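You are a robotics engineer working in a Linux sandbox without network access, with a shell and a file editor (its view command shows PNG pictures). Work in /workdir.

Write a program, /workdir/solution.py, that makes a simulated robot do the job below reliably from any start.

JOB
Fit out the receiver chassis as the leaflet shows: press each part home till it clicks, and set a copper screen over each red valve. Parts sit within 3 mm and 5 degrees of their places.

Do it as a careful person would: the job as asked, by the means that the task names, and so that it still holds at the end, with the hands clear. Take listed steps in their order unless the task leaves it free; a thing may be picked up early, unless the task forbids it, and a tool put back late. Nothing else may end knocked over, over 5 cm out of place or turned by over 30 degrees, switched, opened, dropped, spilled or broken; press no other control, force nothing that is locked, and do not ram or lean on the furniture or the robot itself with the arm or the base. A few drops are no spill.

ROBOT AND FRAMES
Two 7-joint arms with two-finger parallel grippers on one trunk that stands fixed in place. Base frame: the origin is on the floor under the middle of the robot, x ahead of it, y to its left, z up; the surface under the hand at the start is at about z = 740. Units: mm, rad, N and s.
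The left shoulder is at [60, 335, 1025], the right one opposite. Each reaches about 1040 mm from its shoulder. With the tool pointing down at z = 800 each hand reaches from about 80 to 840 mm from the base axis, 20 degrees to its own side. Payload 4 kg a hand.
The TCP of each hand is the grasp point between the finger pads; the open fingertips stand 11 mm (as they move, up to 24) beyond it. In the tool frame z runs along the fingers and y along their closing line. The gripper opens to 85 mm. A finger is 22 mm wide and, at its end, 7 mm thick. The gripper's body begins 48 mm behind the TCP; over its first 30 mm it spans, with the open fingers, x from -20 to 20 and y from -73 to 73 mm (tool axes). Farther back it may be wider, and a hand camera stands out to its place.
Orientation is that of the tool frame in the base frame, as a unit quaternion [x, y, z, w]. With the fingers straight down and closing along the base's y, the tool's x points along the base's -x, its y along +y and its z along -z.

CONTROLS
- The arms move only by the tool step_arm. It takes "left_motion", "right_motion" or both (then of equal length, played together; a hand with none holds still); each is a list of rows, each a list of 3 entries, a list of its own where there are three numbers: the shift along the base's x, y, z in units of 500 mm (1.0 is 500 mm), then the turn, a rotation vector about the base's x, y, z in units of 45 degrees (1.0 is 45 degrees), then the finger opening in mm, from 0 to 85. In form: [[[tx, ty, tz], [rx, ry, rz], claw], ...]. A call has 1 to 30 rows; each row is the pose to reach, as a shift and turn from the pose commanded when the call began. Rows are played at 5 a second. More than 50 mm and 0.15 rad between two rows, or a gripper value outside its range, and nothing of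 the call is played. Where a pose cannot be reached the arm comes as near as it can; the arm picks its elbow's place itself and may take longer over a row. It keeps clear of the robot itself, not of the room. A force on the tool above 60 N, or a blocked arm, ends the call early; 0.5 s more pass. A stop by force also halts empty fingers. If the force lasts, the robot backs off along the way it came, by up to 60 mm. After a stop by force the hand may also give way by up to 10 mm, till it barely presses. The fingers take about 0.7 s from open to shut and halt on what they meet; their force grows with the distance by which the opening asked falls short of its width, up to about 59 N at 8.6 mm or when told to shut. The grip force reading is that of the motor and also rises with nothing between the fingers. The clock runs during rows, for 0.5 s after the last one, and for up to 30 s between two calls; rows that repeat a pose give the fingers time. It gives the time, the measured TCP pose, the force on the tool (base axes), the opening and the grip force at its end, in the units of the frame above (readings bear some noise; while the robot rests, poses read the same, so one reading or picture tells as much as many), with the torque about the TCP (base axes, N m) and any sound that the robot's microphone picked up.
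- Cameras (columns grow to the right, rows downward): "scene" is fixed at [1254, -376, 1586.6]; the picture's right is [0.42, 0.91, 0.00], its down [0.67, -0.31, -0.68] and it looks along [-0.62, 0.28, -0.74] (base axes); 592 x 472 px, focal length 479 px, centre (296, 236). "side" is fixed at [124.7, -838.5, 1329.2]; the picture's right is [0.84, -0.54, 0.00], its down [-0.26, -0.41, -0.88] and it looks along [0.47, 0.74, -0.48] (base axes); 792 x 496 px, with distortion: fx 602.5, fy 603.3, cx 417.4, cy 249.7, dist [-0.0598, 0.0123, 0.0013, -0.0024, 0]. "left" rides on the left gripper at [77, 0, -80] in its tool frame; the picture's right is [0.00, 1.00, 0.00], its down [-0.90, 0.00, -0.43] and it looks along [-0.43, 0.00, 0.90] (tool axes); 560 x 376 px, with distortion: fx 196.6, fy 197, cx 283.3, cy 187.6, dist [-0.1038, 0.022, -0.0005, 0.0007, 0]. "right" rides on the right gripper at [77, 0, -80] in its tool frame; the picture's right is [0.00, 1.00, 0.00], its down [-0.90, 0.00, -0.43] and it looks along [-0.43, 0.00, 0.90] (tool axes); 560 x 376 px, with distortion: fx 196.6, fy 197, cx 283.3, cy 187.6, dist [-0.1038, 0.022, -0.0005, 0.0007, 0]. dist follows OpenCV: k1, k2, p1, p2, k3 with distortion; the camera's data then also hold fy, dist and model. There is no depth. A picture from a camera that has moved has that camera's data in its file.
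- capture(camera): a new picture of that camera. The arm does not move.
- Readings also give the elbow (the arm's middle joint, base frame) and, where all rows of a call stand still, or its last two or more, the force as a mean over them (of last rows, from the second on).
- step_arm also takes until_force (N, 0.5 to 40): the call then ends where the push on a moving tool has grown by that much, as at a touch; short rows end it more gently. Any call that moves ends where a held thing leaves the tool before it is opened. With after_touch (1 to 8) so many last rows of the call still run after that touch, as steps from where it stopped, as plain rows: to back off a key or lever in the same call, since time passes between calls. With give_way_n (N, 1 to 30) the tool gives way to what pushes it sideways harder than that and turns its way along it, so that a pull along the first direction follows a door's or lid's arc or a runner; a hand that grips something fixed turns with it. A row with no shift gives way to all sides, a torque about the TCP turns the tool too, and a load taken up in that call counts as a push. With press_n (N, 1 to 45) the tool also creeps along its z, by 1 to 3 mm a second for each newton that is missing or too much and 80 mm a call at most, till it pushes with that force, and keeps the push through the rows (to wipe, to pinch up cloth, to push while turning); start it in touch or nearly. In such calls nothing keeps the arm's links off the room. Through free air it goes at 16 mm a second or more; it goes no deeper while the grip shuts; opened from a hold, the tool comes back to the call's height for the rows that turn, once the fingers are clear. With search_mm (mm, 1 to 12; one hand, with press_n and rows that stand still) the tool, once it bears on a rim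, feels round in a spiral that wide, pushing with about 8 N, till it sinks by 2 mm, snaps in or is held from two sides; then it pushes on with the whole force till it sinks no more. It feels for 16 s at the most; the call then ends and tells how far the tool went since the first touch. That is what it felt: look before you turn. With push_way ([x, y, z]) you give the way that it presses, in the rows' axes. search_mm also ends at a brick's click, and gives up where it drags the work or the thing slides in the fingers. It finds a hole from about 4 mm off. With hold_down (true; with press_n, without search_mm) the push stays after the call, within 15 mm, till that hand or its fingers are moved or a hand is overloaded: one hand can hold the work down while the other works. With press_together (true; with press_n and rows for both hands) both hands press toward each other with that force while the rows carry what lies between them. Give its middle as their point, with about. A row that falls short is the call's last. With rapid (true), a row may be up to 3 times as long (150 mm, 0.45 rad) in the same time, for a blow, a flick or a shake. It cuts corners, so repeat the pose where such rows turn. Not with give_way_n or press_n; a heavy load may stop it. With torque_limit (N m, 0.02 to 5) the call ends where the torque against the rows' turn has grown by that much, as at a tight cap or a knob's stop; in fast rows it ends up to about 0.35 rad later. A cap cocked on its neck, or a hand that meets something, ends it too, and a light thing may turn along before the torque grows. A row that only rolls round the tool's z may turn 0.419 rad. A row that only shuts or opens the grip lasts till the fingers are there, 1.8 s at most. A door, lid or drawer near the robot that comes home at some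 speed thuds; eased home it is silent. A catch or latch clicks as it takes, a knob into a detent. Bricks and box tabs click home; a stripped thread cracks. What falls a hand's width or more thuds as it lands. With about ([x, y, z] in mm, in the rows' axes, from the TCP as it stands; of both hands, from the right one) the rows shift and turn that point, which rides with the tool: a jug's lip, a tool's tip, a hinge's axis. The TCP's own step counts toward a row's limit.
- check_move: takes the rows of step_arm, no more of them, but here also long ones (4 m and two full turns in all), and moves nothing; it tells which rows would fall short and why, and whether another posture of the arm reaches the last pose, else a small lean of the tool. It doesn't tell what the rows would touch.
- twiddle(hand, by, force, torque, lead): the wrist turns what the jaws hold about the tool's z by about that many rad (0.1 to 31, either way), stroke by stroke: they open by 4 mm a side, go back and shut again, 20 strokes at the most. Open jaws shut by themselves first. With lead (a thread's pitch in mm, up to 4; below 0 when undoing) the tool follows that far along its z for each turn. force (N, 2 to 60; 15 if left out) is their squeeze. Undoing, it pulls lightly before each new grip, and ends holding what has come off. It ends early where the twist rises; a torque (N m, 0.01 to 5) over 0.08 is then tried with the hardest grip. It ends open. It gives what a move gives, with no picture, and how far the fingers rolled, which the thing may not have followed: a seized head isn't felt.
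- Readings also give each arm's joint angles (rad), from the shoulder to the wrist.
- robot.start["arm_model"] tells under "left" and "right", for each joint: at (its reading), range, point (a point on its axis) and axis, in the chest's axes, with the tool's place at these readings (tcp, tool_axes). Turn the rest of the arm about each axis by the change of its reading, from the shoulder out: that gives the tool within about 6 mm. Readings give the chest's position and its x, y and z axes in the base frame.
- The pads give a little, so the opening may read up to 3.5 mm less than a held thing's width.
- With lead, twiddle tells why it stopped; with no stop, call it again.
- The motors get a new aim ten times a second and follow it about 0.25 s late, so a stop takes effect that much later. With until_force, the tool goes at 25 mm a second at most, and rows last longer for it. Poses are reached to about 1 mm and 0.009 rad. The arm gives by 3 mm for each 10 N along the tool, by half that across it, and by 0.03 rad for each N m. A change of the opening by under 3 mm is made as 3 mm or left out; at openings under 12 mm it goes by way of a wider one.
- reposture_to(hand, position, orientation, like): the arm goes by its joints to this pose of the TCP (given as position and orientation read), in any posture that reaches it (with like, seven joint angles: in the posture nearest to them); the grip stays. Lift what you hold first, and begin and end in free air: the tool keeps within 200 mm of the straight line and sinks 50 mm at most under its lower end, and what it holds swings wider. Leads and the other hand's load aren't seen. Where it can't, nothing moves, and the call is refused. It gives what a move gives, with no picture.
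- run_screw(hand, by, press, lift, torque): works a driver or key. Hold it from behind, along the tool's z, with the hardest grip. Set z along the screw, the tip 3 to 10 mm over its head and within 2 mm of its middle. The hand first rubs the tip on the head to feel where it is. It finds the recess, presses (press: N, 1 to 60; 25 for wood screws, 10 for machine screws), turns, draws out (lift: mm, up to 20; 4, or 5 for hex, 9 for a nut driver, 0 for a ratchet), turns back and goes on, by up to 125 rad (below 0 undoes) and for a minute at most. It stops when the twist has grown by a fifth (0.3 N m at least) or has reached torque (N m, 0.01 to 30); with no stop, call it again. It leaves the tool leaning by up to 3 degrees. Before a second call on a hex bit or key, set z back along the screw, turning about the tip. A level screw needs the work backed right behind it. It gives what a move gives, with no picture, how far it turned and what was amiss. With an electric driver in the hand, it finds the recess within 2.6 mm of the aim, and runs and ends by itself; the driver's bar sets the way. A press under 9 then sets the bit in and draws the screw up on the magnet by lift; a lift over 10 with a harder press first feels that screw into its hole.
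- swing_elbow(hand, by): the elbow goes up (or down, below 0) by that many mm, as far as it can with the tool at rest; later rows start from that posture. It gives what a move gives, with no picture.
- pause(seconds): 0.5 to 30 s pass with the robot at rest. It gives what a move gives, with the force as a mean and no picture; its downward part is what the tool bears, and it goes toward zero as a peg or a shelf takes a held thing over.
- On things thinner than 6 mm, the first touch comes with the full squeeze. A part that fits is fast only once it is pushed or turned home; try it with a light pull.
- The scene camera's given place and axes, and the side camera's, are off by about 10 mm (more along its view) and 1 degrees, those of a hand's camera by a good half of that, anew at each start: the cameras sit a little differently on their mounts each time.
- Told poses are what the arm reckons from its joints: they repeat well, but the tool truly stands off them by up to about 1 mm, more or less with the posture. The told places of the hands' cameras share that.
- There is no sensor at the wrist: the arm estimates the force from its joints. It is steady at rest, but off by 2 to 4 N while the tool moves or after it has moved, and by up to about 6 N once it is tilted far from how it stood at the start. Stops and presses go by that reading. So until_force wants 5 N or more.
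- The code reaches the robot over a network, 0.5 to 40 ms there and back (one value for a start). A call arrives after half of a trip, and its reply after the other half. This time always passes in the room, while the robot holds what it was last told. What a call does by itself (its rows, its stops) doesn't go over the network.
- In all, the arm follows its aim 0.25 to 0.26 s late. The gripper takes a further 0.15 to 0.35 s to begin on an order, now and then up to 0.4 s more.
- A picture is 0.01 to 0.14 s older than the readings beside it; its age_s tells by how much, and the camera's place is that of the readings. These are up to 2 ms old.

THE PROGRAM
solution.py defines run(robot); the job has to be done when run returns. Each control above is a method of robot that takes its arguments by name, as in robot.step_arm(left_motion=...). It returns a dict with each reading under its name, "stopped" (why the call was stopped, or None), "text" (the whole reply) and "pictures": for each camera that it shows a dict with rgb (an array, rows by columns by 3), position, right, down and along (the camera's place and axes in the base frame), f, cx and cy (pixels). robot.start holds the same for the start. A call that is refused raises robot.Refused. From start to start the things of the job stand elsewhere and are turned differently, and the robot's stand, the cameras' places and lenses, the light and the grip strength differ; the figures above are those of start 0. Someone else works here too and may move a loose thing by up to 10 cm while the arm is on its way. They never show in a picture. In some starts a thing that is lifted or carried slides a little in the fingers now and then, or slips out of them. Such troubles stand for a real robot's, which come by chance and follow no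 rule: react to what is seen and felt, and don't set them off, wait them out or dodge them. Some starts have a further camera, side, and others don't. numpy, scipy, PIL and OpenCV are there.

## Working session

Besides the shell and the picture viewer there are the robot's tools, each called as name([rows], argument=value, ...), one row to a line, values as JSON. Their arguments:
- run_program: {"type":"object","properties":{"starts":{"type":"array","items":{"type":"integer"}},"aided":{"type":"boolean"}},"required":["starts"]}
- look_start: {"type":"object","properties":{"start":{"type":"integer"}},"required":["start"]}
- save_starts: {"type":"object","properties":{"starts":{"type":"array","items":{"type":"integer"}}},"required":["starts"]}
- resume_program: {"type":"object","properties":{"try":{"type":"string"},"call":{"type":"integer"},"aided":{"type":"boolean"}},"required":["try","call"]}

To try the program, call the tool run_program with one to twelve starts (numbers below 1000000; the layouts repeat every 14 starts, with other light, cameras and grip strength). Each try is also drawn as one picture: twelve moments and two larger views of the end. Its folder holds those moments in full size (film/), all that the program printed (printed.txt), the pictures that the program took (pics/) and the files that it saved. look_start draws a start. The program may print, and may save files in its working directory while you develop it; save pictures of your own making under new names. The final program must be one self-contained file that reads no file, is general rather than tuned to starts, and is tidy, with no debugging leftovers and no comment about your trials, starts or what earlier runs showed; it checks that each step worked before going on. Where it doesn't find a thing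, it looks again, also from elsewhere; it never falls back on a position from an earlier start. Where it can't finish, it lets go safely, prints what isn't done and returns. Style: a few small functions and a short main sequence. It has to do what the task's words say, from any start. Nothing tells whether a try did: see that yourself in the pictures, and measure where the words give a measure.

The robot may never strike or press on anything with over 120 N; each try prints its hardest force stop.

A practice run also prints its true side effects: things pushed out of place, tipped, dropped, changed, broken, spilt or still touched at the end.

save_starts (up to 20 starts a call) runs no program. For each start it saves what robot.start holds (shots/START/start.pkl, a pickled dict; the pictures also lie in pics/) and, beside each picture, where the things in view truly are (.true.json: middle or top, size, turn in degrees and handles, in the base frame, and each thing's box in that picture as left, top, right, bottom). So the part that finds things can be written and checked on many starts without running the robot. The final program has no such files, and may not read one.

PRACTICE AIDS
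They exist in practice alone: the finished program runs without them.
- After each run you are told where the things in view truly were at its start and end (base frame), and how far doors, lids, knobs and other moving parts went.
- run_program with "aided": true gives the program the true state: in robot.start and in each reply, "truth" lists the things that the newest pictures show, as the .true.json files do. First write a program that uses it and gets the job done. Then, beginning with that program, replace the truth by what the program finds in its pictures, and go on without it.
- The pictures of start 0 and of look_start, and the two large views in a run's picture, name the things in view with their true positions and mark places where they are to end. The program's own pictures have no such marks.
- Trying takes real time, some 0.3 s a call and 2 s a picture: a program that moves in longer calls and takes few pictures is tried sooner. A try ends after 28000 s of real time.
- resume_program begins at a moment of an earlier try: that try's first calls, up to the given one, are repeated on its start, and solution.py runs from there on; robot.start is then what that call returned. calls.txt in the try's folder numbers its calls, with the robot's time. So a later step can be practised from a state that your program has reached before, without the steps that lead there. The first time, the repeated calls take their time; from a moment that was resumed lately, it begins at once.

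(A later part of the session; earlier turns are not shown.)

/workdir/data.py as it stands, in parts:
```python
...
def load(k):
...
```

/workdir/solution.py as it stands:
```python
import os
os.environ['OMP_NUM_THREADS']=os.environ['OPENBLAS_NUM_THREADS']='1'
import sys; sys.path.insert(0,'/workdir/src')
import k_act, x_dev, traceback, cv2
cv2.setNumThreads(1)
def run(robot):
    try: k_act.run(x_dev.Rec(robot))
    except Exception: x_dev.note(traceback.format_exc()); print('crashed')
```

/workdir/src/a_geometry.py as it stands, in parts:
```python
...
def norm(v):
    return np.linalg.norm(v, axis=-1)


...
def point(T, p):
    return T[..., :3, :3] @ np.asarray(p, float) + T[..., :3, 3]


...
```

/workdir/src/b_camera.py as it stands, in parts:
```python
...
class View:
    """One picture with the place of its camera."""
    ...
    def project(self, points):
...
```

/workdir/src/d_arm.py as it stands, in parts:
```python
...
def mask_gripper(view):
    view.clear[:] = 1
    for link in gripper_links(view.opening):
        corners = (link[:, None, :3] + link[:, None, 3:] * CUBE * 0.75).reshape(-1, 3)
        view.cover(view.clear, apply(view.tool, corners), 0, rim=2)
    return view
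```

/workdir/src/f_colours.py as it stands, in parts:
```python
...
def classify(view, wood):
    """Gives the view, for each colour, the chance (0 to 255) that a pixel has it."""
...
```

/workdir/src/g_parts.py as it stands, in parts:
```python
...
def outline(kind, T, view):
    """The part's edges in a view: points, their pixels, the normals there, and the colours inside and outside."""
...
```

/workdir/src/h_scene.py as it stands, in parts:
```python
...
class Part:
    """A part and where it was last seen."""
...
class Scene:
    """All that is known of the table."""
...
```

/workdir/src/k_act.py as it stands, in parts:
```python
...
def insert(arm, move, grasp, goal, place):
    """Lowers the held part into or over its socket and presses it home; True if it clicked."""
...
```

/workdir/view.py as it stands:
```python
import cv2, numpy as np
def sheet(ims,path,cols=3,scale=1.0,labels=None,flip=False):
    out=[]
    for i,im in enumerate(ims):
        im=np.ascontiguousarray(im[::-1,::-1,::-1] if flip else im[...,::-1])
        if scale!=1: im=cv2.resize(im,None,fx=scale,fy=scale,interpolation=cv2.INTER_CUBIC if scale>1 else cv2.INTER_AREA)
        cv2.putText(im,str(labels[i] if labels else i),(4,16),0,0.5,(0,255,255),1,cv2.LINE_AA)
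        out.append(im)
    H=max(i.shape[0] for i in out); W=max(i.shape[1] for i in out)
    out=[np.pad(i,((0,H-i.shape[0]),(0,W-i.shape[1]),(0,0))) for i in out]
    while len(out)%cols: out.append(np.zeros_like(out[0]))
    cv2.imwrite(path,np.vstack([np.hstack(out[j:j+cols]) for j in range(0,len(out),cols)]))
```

```bash
cd /workdir; sed 's/\[ */[/g; s/  */ /g' runs/009_start0/log.txt | cut -c1-170 | head -150
```

```text
13#5 chassis [641. -50. 784.] 25.09
84#43 explored [641.3 -49.9 784. ] -0.06 [1, -1] True missing [] [8.2 7.6 8.2 8. 7.2 7. 8. 9. 8.8 7.7 8.6 7. 7.9 7.6 8.9 8.6 7.3 7.4]
84#43 large knob left fit [796.4 44.9 753.2] axis [-0.3 -0. 10. ] angle 15.00 [-3.3 0. 29.3] 2.10
124#51 close [-0.7 0.5 -1.1] 1.51 0.67
129#54 width 41.3 [-1.1 1.1 1.6]
132#57 held [-1.9 0.7 -11.4] tilt [-5.6 1.8] 0.75 0.75
138#61 held [-2.2 0.9 -11.2] tilt [-4.8 1.4] 0.73 0.73
142#63 down None [-0. 0.1 3.6] [-0.6 0.8 0.6]
143#64 press 14 None [1.2 -0.6 3.5] [-3.8 2.7 12.7]
145#65 press 24 None [0.7 -2.7 1.3] [-6.2 2.8 23.2]
147#66 press 34 None [0.4 -4.6 -3.3] [-8.7 2.9 32.8]
148#67 press 45 None [0.2 -4.9 -5.2] [-13.3 5.1 44.7]
149#68 eased [0.2 -4.9 -5.3] [-13.2 5.2 44.7]
157#74 seat [-1.9 -8. 5.7] tilt [5.9 7.9] 0.44 2
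157#74 small knob right fit [734.8 -526.4 753.2] axis [-0.2 -0.1 10. ] angle 0.00 [-2.5 0. 29.1] 1.35
174#82 close [-1.6 -0.7 -1.8] 1.23 0.76
179#85 width 27.3 [2.1 0.4 1.7]
182#88 held [-3.5 0.1 -9.2] tilt [-5.7 -0.9] 0.82 0.82
185#90 held [-2.6 0.1 -7.1] tilt [-3.8 -0.9] 0.66 0.66
189#92 down None [0.1 0.2 7.3] [0.7 0. 3.2]
190#93 press 14 None [0.1 0.2 7.2] [-2.4 -2.1 13.8]
192#94 press 24 None [0.1 0.8 6.3] [-5.4 -3.6 23.5]
194#95 press 34 None [-0.9 3.9 -0.3] [-8.6 -2.8 30.6]
196#96 press 45 None [-0.1 5.5 -9.3] [-13. -2.2 42.8]
196#97 eased [-0.1 5.5 -9.3] [-12.9 -2.2 42.8]
205#104 seat [-0.2 0.2 -0.2] tilt [4.4 -1. ] 0.21 2
205#104 small knob left fit [766. 373. 759.5] axis [0.1 0. 10. ] angle -15.00 [-1.2 0. 30.7] 1.78
220#112 close [1.5 -2. 1. ] 0.69 0.79
225#115 width 27.7 [-1.3 1.3 1.3]
228#118 held [1.3 -0.1 -0.9] tilt [0.6 0.1] 0.81 0.81
232#121 held [0.9 -0. -0.7] tilt [0.4 0.2] 0.66 0.66
235#123 down None [-0.2 -1.6 12.4] [0. -1.8 1.5]
239#125 search None [0.3 -2.5 1.8] [0.1 0.6 2. ] stopped in row 5 (left hand): it sank and bears again, or is
241#126 press 14 None [0.4 -2.9 1.3] [-3.7 4. 13.9]
243#127 press 24 None [0.3 -3. 1.1] [-6.8 7.4 23.5]
244#128 press 34 snap [-0.1 -2.8 0. ] [-10.1 10. 34. ]
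245#129 eased [-0.1 -2.8 0. ] [-10.2 10. 34.1]
254#136 seat [0.3 -0.4 1.6] tilt [-0.5 -1.8] 0.62 2
254#136 fuse right fit [804.8 -318.5 748.8] axis [-3.5 9.2 1.5] angle -30.00 [-14.8 0. 40.3] 2.99
276#147 close [-1.6 2.2 0.2] 5.08 0.69
282#150 width 17.9 [1.7 -0.7 2.7]
284#153 held [13. 2.1 -8.3] tilt [3.6 0.5] 0.72 0.72
290#156 held [12.7 1.9 -7.7] tilt [2.3 0.6] 0.40 0.40
294#158 down None [-0. 0.5 -0.7] [0.5 0.9 3.8]
296#159 press 14 None [0.3 0.3 -0.9] [-1.6 -0.5 14.4]
298#160 press 24 None [1.5 -0.9 -1.9] [-2.2 -1.7 23.3]
299#161 press 34 None [1.8 -1. -2. ] [-4.8 -2.9 34.5]
301#162 press 45 None [2.9 -0.2 -6.7] [-2.6 -2.7 41. ]
302#163 eased [2.9 -0.2 -6.7] [-2.6 -3.2 40.4]
311#170 seat [-0.9 3.2 0.6] tilt [15.2 -21.1] 0.50 2
311#170 lamp right detour [624.6 -309.8 757.3] axis [0.6 -10. -0.7] angle -90.00 [-22.2 0. 19. ] 5.84
332#176 close [0.2 0.7 -0.8] 7.77 0.72
337#179 width 15.6 [0.4 0.4 2. ]
351#186 laid [-0. 0.1 1.3] [0.7 -0.1 2.3]
383#207 everywhere; missing ['lamp']
411#224 everywhere; missing []
411#224 lamp right fit [577.8 -549.3 748.3] axis [-9.5 -3. 0.2] angle 45.00 [-19.9 0. 33.9] 3.95
426#232 close [-5.2 0.6 1.9] 1.02 0.70
431#235 width 0.0 [-1.6 0.7 5.8]
434#236 MISHAP the fingers did not close on the part
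469#257 everywhere; missing ['lamp']
500#274 everywhere; missing []
500#274 lamp right fit [584.5 -550.9 748.7] axis [-9.9 -1.1 0.1] angle -45.00 [-19.9 0. 33.9] 3.86
514#280 close [1. -0.7 -0.1] 3.90 0.73
520#283 width 15.6 [-0.8 0.2 2.4]
523#286 held [3.5 -0. -1.2] tilt [2.7 -0.1] 0.64 0.64
530#289 held [-3.5 -0. -1.4] tilt [-11. 0.2] 0.55 0.55
534#291 down None [0.4 -0.2 14.5] [1.3 -1.3 2.9]
540#293 search None [-2. 0.4 8.5] [2.7 -0.2 3.6] stopped in row 5 (right hand): it sank and bears again, or i
542#294 press 14 None [-2.2 0.5 8.3] [-0.5 -1.8 13.7]
544#295 press 24 None [-2.4 0.7 8.1] [-5.4 -2.9 24.1]
546#296 press 34 None [-2.4 0.9 7.6] [-9. -4.2 33.8]
547#297 press 45 None [-1.6 0.9 4.2] [-10.6 -4.6 41. ]
548#298 eased [-1.6 0.8 4. ] [-10.4 -4.7 40.7]
558#305 seat [0.2 -0.7 -6.6] tilt [5. 2.9] 0.38 2
558#305 capacitor right fit [476.1 -199.8 755.2] axis [-3.1 9.5 -0.1] angle -30.00 [-9.5 0. 40.7] 1.32
578#313 close [-1.7 -1.7 -2.4] 0.58 0.74
583#316 width 30.0 [2.1 -0.8 2.4]
586#319 held [0.8 0.1 -1.1] tilt [1.3 -0.1] 0.61 0.61
596#324 held [2. 0.2 -1. ] tilt [0.9 -0.2] 0.60 0.60
600#326 down None [-0.1 0. 9.7] [-1.8 -0.4 0.9]
604#328 search None [0.5 2.2 1. ] [-1.4 0.9 0.3] stopped in row 5 (right hand): it sank and bears again, or i
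606#329 press 14 None [0.6 2.2 0.7] [-6.3 -1.9 13.4]
608#330 press 24 None [0.6 2.1 0.5] [-10.3 -4. 23.7]
610#331 press 34 snap [0.3 2.4 -0.9] [-15.6 -5.8 34.1]
610#332 eased [0.3 2.4 -0.9] [-15.1 -5.5 33.2]
627#340 seat [-0.3 8.6 -0.4] tilt [0.4 -7.8] 0.60 2
627#340 capacitor right detour [867.4 -417.4 756.9] axis [9.7 2.2 -0.7] angle 105.00 [-18.1 0. -1.2] 3.77
638#347 close [1.3 -0.2 -3.7] 4.26 0.80
644#350 width 29.6 [-0.5 -1.9 0.7]
660#355 laid [0.5 0.1 -1.1] [0.5 -1.2 2.6]
697#379 everywhere; missing ['capacitor']
726#396 everywhere; missing []
726#396 capacitor right fit [577. -558.9 754.7] axis [-9.6 -2.8 -0. ] angle 45.00 [-14.4 0. 61.9] 1.91
741#402 close [0.8 2.3 0.3] 0.64 0.63
746#405 width 29.6 [-1.5 0.7 3.5]
749#408 held [0.4 0.1 -3.1] tilt [-0.2 0. ] 0.39 0.39
749#409 REFUSED reposture_to it found no way there; nothing moved
758#412 held [0.9 0.1 -5.7] tilt [0.1 0. ] 0.38 0.38
764#414 down None [0.7 0.2 1.7] [-0.3 0.9 2.1]
765#415 press 14 None [1. 0.1 1.3] [-1.9 0.3 13.6]
767#416 press 24 None [1.1 -0.1 1.2] [-5.6 -2.5 23.5]
769#417 press 34 snap [0.6 -0.2 0.3] [-10.1 -3.9 33.1]
769#418 eased [0.6 -0.2 0.3] [-10.1 -4. 33.2]
777#424 seat [0.2 -0.5 -2.4] tilt [0.2 1.1] 0.61 2
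777#424 square can right fit [626.1 -374.1 783. ] axis [-0. -0. 10.] angle 0.00 [-0. 0. 58.7] 0.00
783#429 close [0.2 0.2 1.3] 0.40 0.40
783#429 MISHAP the part is not where it was
812#448 everywhere; missing ['square can']
846#465 everywhere; missing []
846#465 square can right fit [626.1 -374.3 783.2] axis [0. -0. 10.] angle 0.00 [-0. 0. 58.7] 0.00
864#470 close [-1.1 0.9 -0.9] 0.17 0.75
870#473 width 32.0 [0.9 -0.1 2.1]
872#476 held [2. -0. 3.1] tilt [1.1 0. ] 0.23 0.23
876#479 held [32.6 -0. 18.3] tilt [-35.4 0. ] 0.26 0.44
881#481 down None [0.5 1. 5.7] [0.2 0.8 2.2]
899#483 search None [-0.3 4.3 5.7] [-4.1 -6.4 9. ] None
901#484 press 14 None [-0.1 4.1 5.6] [-6.3 -8.2 15. ]
902#485 press 24 None [0.1 3.6 5.2] [-9.4 -9.5 23.9]
904#486 press 34 None [0.2 3.5 5.1] [-11.5 -11.9 33.8]
906#487 press 45 None [1.1 3.4 3.9] [-12.7 -14.5 43.7]
907#488 eased [1.1 3.4 3.8] [-12.6 -14.4 43.9]
912#492 seat [0.1 -0.1 -7.3] tilt [-0.4 7.4] 0.14 1
912#492 square can left fit [626.4 275.4 783. ] axis [0. 0. 10.] angle -30.00 [-9.4 0. 55.6] 0.57
928#500 close [1.3 -2.3 0.8] 0.79 0.86
933#503 width 32.0 [-1.8 0.5 1.3]
936#506 held [-1. 0. 0.8] tilt [0.5 -0.1] 0.61 0.69
942#509 held [0.8 0.1 0.6] tilt [-3. -0.] 0.58 0.58
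946#511 down None [0.5 -1.2 7.6] [2.4 -3.3 -2. ]
965#513 search None [2.7 -1.1 5. ] [-12.7 -2. 9.8] None
967#514 press 14 None [2.7 -1.1 5. ] [-14.6 -0.4 14.4]
968#515 press 24 None [2.7 -1.1 4.5] [-17.6 2.4 23.4]
970#516 press 34 snap [1.3 -0.4 2.8] [-23.2 9.6 34. ]
971#517 eased [1.3 -0.4 2.8] [-23.3 8.7 32.8]
976#519 HEARD pop
982#524 seat [-0. 1.2 -0. ] tilt [0.9 -2. ] 0.62 2
982#524 blue coil left fit [566.5 367. 762.2] axis [-1. -9.9 -0.5] angle -30.00 [-12. 0. 36.7] 1.91
991#530 close [0.7 -0.3 -1.8] 2.64 0.91
996#533 width 29.2 [1.5 -0.6 0.8]
999#536 held [0.1 -0. 0.2] tilt [1.7 0.2] 0.70 0.70
1004#539 held [0.1 -0. 0.4] tilt [1.3 0.1] 0.54 0.54
1008#541 down None [0.1 -0.2 11.1] [-3.1 0.1 -0.6]
1013#543 search None [0.7 -2.8 2.5] [-0.9 -1.2 2.2] stopped in row 5 (left hand): it sank and bears again, or is
1015#544 press 14 None [0.9 -3.1 1.6] [-3.3 0.5 13.2]
1016#545 press 24 snap [0.4 -3.6 0.9] [-7.8 0.5 23.6]
1017#546 eased [0.4 -3.6 0.9] [-8. 0.6 23.6]
1029#554 seat [0.5 -1.7 1.5] tilt [1. -0.2] 0.66 2
1029#554 green coil left fit [728.8 166.8 762.4] axis [-8.3 5.6 0.1] angle 60.00 [-18.2 0. 53. ] 3.41
1046#562 close [1.5 -0.7 1.3] 0.44 0.85
1051#565 width 29.2 [-0.4 1.6 -0.4]
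```

View /workdir/runs/009_start0/film.png

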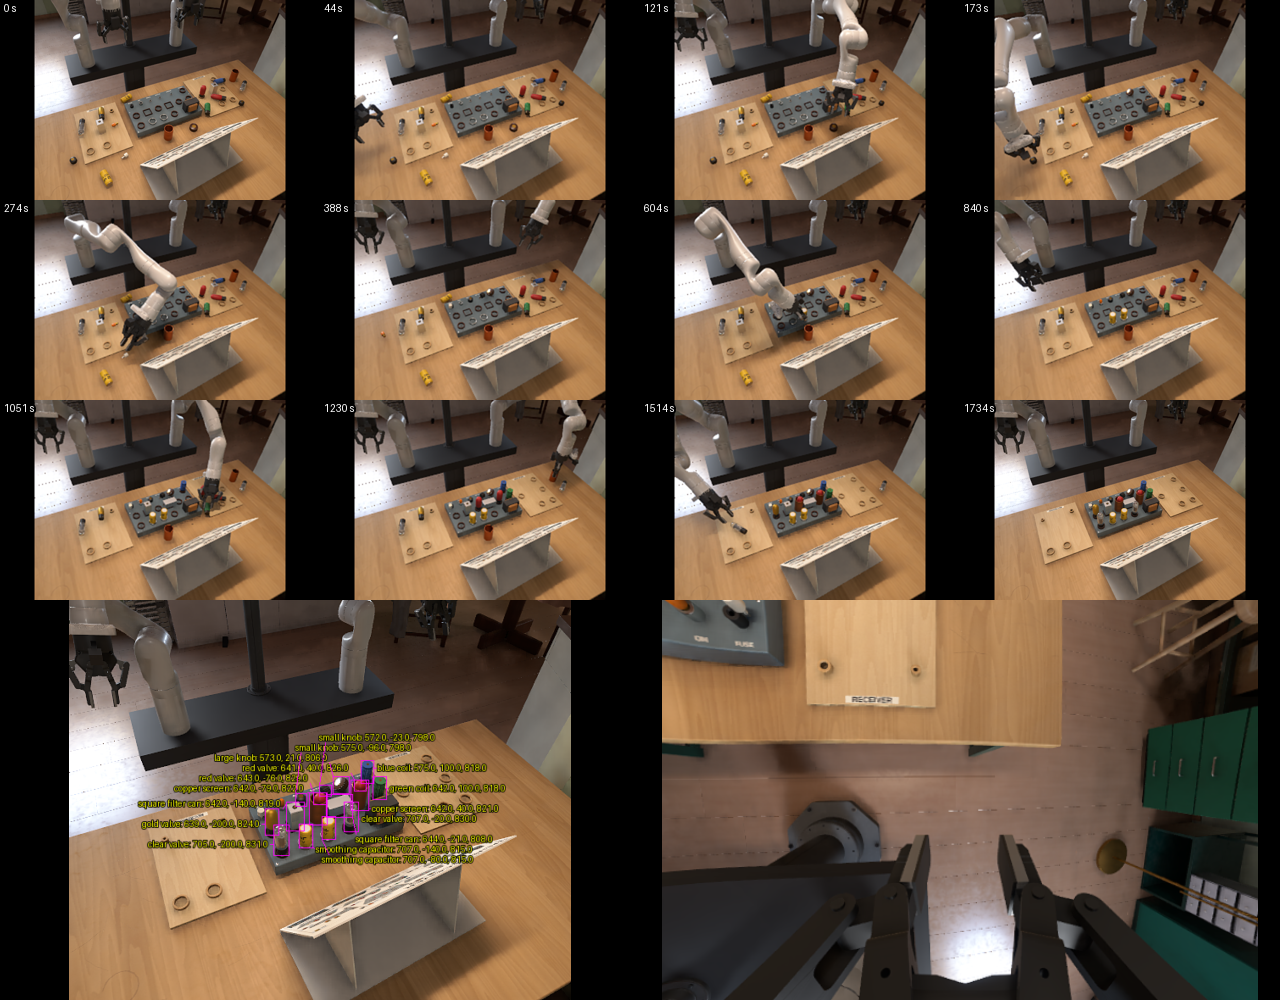

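```bash
cd /workdir; cat > rv.py <<'E'
import sys; sys.path.insert(0,'/workdir/src')
from k_act import *
import pickle,glob
from view import sheet
np.set_printoptions(suppress=True,precision=1,linewidth=200)
BY={k.name:k for k in KINDS}
def stream(p):
    out=[]
    with open(p,'rb') as f:
        while True:
            try: out.append(pickle.load(f))
            except Exception: return out
class Run:
    def __init__(s,name):
        s.dir=glob.glob(f'/workdir/runs/{name}')[0]; s.F=stream(s.dir+'/fits.pkl'); s.P=stream(s.dir+'/pics.pkl')
    def view(s,rec,cl=True):
        n,T,tool,op,hand,wood=rec; v=View(s.P[n][0]); v.pose,v.tool,v.opening,v.hand=T,tool,op,hand; v.truth=s.P[n][1]; mask_gripper(v)
        return classify(v,wood) if cl else v
    def scene(s):
        f=s.F[0]; S=Scene(f['T']); S.trays,S.leaflet,S.table=f['scene']; S.parts=[Part(BY[n],T) for n,T in f['parts']]; return S
def draw(v,kind,T,size=200,others=(),mm=None):
    c=point(T,kind.middle); u=v.project(c); w=min(int((mm or kind.length*1.3+30)*197/norm(v.eye-c)),375)|1; s=size/w
    im=cv2.resize(cv2.getRectSubPix(np.float32(v.rgb*(1+0.5*(v.clear[...,None]==0)*np.float32([1,0,1]))),(w,w),tuple(map(float,u))),(size,size),interpolation=cv2.INTER_CUBIC)
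    im=(np.clip(im/255,0,1)**.8*255).astype(np.uint8)
    for P,col in [(o,(255,80,80)) for o in others]+[(T,(0,255,255))]:
        for p in outline(kind,P,v)[1]:
            q=((p-u)*s+(size-1)/2).round().astype(int)
            if 0<=q.min() and q.max()<size: im[q[1],q[0]]=col
    return im
if __name__=='__main__':
    R=Run(sys.argv[1]); tags=sys.argv[2].split(','); t0,t1=(map(float,sys.argv[3:5]) if len(sys.argv)>3 else (0,1e9)); ims=[];lab=[]
    for f in R.F:
        if f['tag'] in tags and t0<=f['t']<=t1:
            for r in f['views']:
                ims.append(draw(R.view(r,False),BY[f['kind']],f['T'],others=[f['nominal']] if 'nominal' in f else [f['seat']] if 'seat' in f else [])); lab.append(f"{f['t']:.0f} {f['tag']}")
    sheet(ims,'tmp/a.png',min(8,len(ims)),labels=lab)
E
ls -la --time-style=full-iso runs/009_start*/log.txt solution.py | cut -c30-; python rv.py 009_start0 held
```

```text
3 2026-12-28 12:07:02.822028123 +0000 runs/009_start0/log.txt
0 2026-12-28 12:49:32.906028123 +0000 runs/009_start1/log.txt
6 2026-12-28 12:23:48.538028123 +0000 runs/009_start105/log.txt
0 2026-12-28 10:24:22.017439712 +0000 solution.py
```

View /workdir/tmp/a.png

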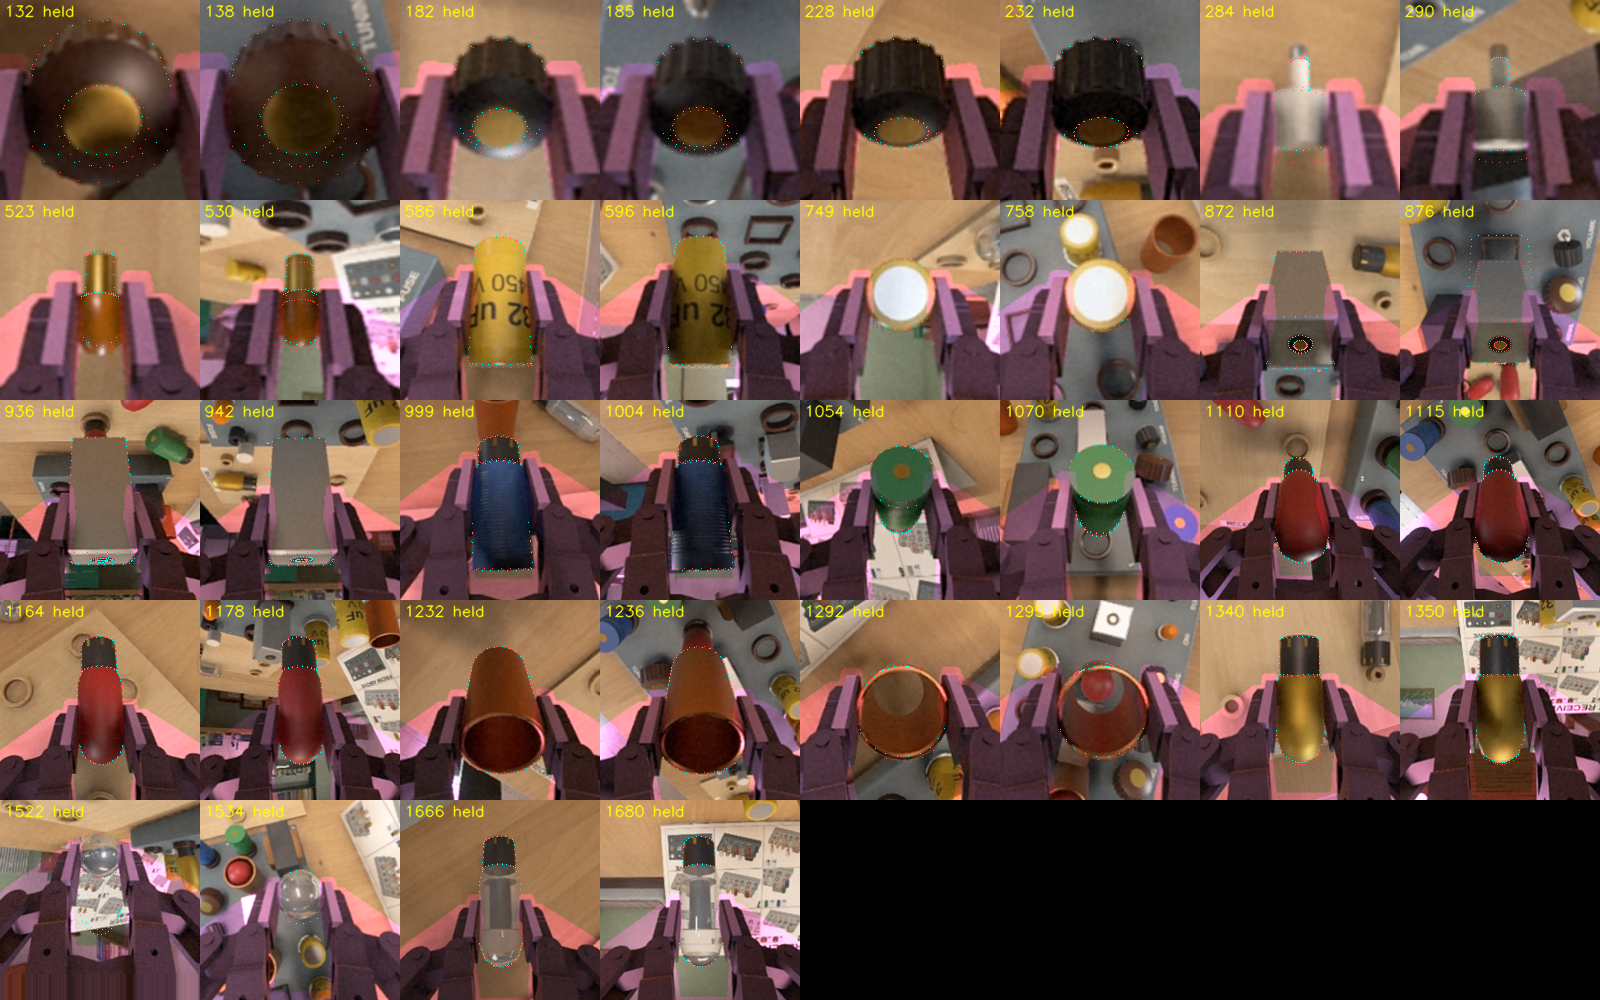

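```bash
cd /workdir; cat > t12.py <<'E'
from rv import *
NAMES={'smoothing capacitor':'capacitor','square filter can':'square can'}
for name in ('009_start0','009_start1','009_start105'):
    R=Run(name); print(name)
    for f in R.F:
        if f['tag']=='held' and f['nominal'][2,2]>.95:
            tr=[t for t in R.P[f['views'][0][0]][1] if NAMES.get(t['name'],t['name'])==f['kind']]; kd=BY[f['kind']]
            if not tr: continue
            c=point(f['nominal'],kd.middle); t=min(tr,key=lambda t:norm(t['centre']-c)); Rt=f['views'][0][2][:3,:3]
            if f['t']>0 and abs(c[0]-642)<90 and abs(c[1]-R.F[0]['T'][1,3])<170:
                print(f"{f['t']:.0f} {kd.name:13s} true-nominal(tool)",(t['centre']-c)@Rt,'true-est',(t['centre']-point(f['T'],kd.middle))@Rt,'tilt',t['tilt'],'est',np.degrees(np.arccos(min(1,f['T'][2,2]))).round())
E
python t12.py | sed 's/\[ */[/g; s/  */ /g'; grep -h "MISHAP\|STOP\|HEARD\|SHORT\|REFUSED\|found again" runs/009_start*/log.txt | cut -d' ' -f2- | sed 's/  */ /g' | cut -c1-90 | sort | uniq -c | sort -rn | head -20
```

```text
009_start0
138 large knob true-nominal(tool) [0.9 0.2 1.6] true-est [6.8 0.2 -8.6] tilt 1 est 6.0
185 small knob true-nominal(tool) [0.5 0.2 1. ] true-est [4. 0.2 -6.1] tilt 2 est 3.0
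232 small knob true-nominal(tool) [1.6 -0.4 0.4] true-est [2.4 -0.5 -0.6] tilt 0 est 1.0
596 capacitor true-nominal(tool) [1.3 -1.8 -0.8] true-est [2.9 -1.8 -2.9] tilt 1 est 1.0
758 capacitor true-nominal(tool) [-0.1 0.3 -0.6] true-est [3.2 0.3 -5.2] tilt 1 est 0.0
876 square can true-nominal(tool) [1.5 -1.9 0.2] true-est [-10.6 -1.9 11.4] tilt 0 est 38.0
942 square can true-nominal(tool) [2.5 0.2 1.3] true-est [2. 0.2 2.3] tilt 1 est 3.0
1004 blue coil true-nominal(tool) [2.9 -0.4 -1.2] true-est [3.8 -0.4 -1.4] tilt 1 est 1.0
1070 green coil true-nominal(tool) [0.6 0. 0.5] true-est [1. 0. 0.6] tilt 1 est 1.0
1115 red valve true-nominal(tool) [1.7 -0.5 2.3] true-est [0.6 -0.5 2.5] tilt 0 est 0.0
1178 red valve true-nominal(tool) [1.6 -0.8 1.1] true-est [2.3 -0.8 1.1] tilt 0 est 1.0
1236 copper screen true-nominal(tool) [0.8 -0.4 0.2] true-est [1.4 -0.5 0.4] tilt 1 est 0.0
1295 copper screen true-nominal(tool) [0.2 -0.6 0.8] true-est [4.4 -0.5 -2.6] tilt 0 est 2.0
1350 gold valve true-nominal(tool) [1.6 -0.4 3.1] true-est [1.8 -0.5 1.5] tilt 2 est 0.0
1534 clear valve true-nominal(tool) [0.4 1.2 3.4] true-est [-3.9 1.2 10.5] tilt 4 est 1.0
1680 clear valve true-nominal(tool) [2.6 -0.3 1.1] true-est [2.8 -0.3 1. ] tilt 0 est 1.0
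009_start1
137 large knob true-nominal(tool) [1.9 -0.3 0.2] true-est [5.4 -0.3 -6.8] tilt 1 est 5.0
179 small knob true-nominal(tool) [1.6 0.3 0.3] true-est [6.1 0.2 -7. ] tilt 1 est 4.0
234 small knob true-nominal(tool) [-0.9 0.2 0. ] true-est [1.7 0.4 -2.6] tilt 2 est 1.0
576 capacitor true-nominal(tool) [-0.1 0. 0.3] true-est [1.5 0.4 -1.9] tilt 0 est 2.0
625 capacitor true-nominal(tool) [1.4 -0.2 -0.5] true-est [-3.2 0. 2.6] tilt 1 est 4.0
682 square can true-nominal(tool) [0.2 -0.3 1.1] true-est [-3.4 -0.1 5.1] tilt 1 est 1.0
985 square can true-nominal(tool) [0.6 -0.2 0.9] true-est [-6.1 0. 7.2] tilt 0 est 0.0
1048 blue coil true-nominal(tool) [0.4 -0.5 -0.3] true-est [2.1 -0.4 -2.4] tilt 1 est 3.0
1129 green coil true-nominal(tool) [1.1 0.2 -1. ] true-est [2.2 0.1 -3. ] tilt 1 est 1.0
1185 red valve true-nominal(tool) [-0.2 -0. 0.3] true-est [-1.4 -0. 2.6] tilt 1 est 2.0
1261 red valve true-nominal(tool) [1. -0. -0.9] true-est [0.6 -0. -0.4] tilt 1 est 2.0
1326 copper screen true-nominal(tool) [0.6 0.4 0.7] true-est [2.1 -2.1 -2.6] tilt 0 est 5.0
2557 clear valve true-nominal(tool) [0.2 -0.1 0.8] true-est [0.9 0. 0.3] tilt 1 est 1.0
2772 clear valve true-nominal(tool) [1.7 -0. 0.2] true-est [2. 0. 0.1] tilt 0 est 0.0
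009_start105
131 large knob true-nominal(tool) [-0.8 0.1 0.9] true-est [2.2 0.3 -6.1] tilt 1 est 7.0
171 small knob true-nominal(tool) [-0.4 -0.8 1. ] true-est [5.1 -0.6 -8. ] tilt 1 est 7.0
220 small knob true-nominal(tool) [2.7 -0.1 2. ] true-est [6.6 -0.1 -6.5] tilt 1 est 7.0
988 capacitor true-nominal(tool) [2.2 0.8 -0.9] true-est [2.7 0.8 -1.9] tilt 0 est 1.0
1050 capacitor true-nominal(tool) [0.7 -0.1 -1.6] true-est [-0. 0.3 -2.4] tilt 0 est 3.0
1105 square can true-nominal(tool) [0.7 -0.6 0.2] true-est [-4.1 -0.2 5.6] tilt 0 est 2.0
1171 square can true-nominal(tool) [0.4 0.4 3.7] true-est [0.4 0.3 1.5] tilt 1 est 3.0
1233 blue coil true-nominal(tool) [0.6 1.2 -1.3] true-est [3.2 1.2 -1.7] tilt 2 est 2.0
1286 green coil true-nominal(tool) [0.2 -0.1 2.1] true-est [-0. 0.1 4. ] tilt 1 est 2.0
1336 red valve true-nominal(tool) [-0.5 -0.5 4.9] true-est [-2.2 -0.2 2.2] tilt 0 est 1.0
1501 red valve true-nominal(tool) [0.1 0.8 1.4] true-est [0.6 1.1 0.3] tilt 1 est 0.0
1782 copper screen true-nominal(tool) [-0. 1.6 -0.7] true-est [2. 1.5 -0.2] tilt 180 est 5.0
1836 copper screen true-nominal(tool) [-0.7 0.5 -0.6] true-est [-1.2 0.9 -1. ] tilt 180 est 1.0
1970 gold valve true-nominal(tool) [-0.6 1.5 -1.5] true-est [2.2 1.4 0.1] tilt 0 est 1.0
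2046 clear valve true-nominal(tool) [0.2 0. 1.2] true-est [1.7 0.5 -1.1] tilt 0 est 1.0
2131 clear valve true-nominal(tool) [0.4 -0.9 0.3] true-est [-0.7 -1. 0. ] tilt 0 est 1.0
     30 REFUSED reposture_to it found no way there; nothing moved
     11  MISHAP the part is not where it was
      9  MISHAP no way there
      2 STOP reposture_to stopped (right hand): the arm was blocked; the commanded pose is now the
      2 HEARD pop
      2  MISHAP the part slipped out
      1 STOP step_arm stopped in row 6 (left hand): the force on the tool passed its limit at 60 N
      1 STOP step_arm stopped in row 4 (right hand): the held thing left the tool; the commanded p
      1 STOP reposture_to stopped (right hand): the held thing left the tool; the commanded pose i
      1 HEARD thud, thud, thud, thud
      1 HEARD thud, thud
      1 HEARD thud
      1  MISHAP the fingers did not close on the part
```

```bash
cd /workdir; ls; ls runs | head -80; wc -l src/*.py
```

```text
__pycache__
bias.py
cam0.py
colours.json
data.py
exp.py
fake.py
fit0.py
fit1.py
kin.py
kin0.py
kin1.py
m1.py
m2.py
m3.py
m4.py
meas0.py
pics
runs
rv.py
shots
solution.py
src
start0
t1.py
t10.py
t11.py
t12.py
t2.py
t3.py
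t4.py
t5.py
t6.py
t7.py
t8.py
t9.py
tmp
train.py
train2.py
v1.py
v2.py
view.py
003_start0
004_start0
005_start0
006_start0
006_start14
006_start28
006_start42
007_start0
007_start14
007_start28
007_start42
007_start56
007_start70
007_start84
007_start98
008_start100
008_start101
008_start102
008_start103
008_start104
008_start105
008_start106
008_start107
008_start108
008_start109
008_start110
008_start111
009_start0
009_start1
009_start105
  128 src/a_geometry.py
   92 src/b_camera.py
  127 src/c_chassis.py
   95 src/d_arm.py
   99 src/e_motion.py
   54 src/f_colours.py
  189 src/g_parts.py
  245 src/h_scene.py
  158 src/i_plan.py
  152 src/j_look.py
  185 src/k_act.py
   57 src/x_collect.py
   25 src/x_dev.py
 1606 total
```

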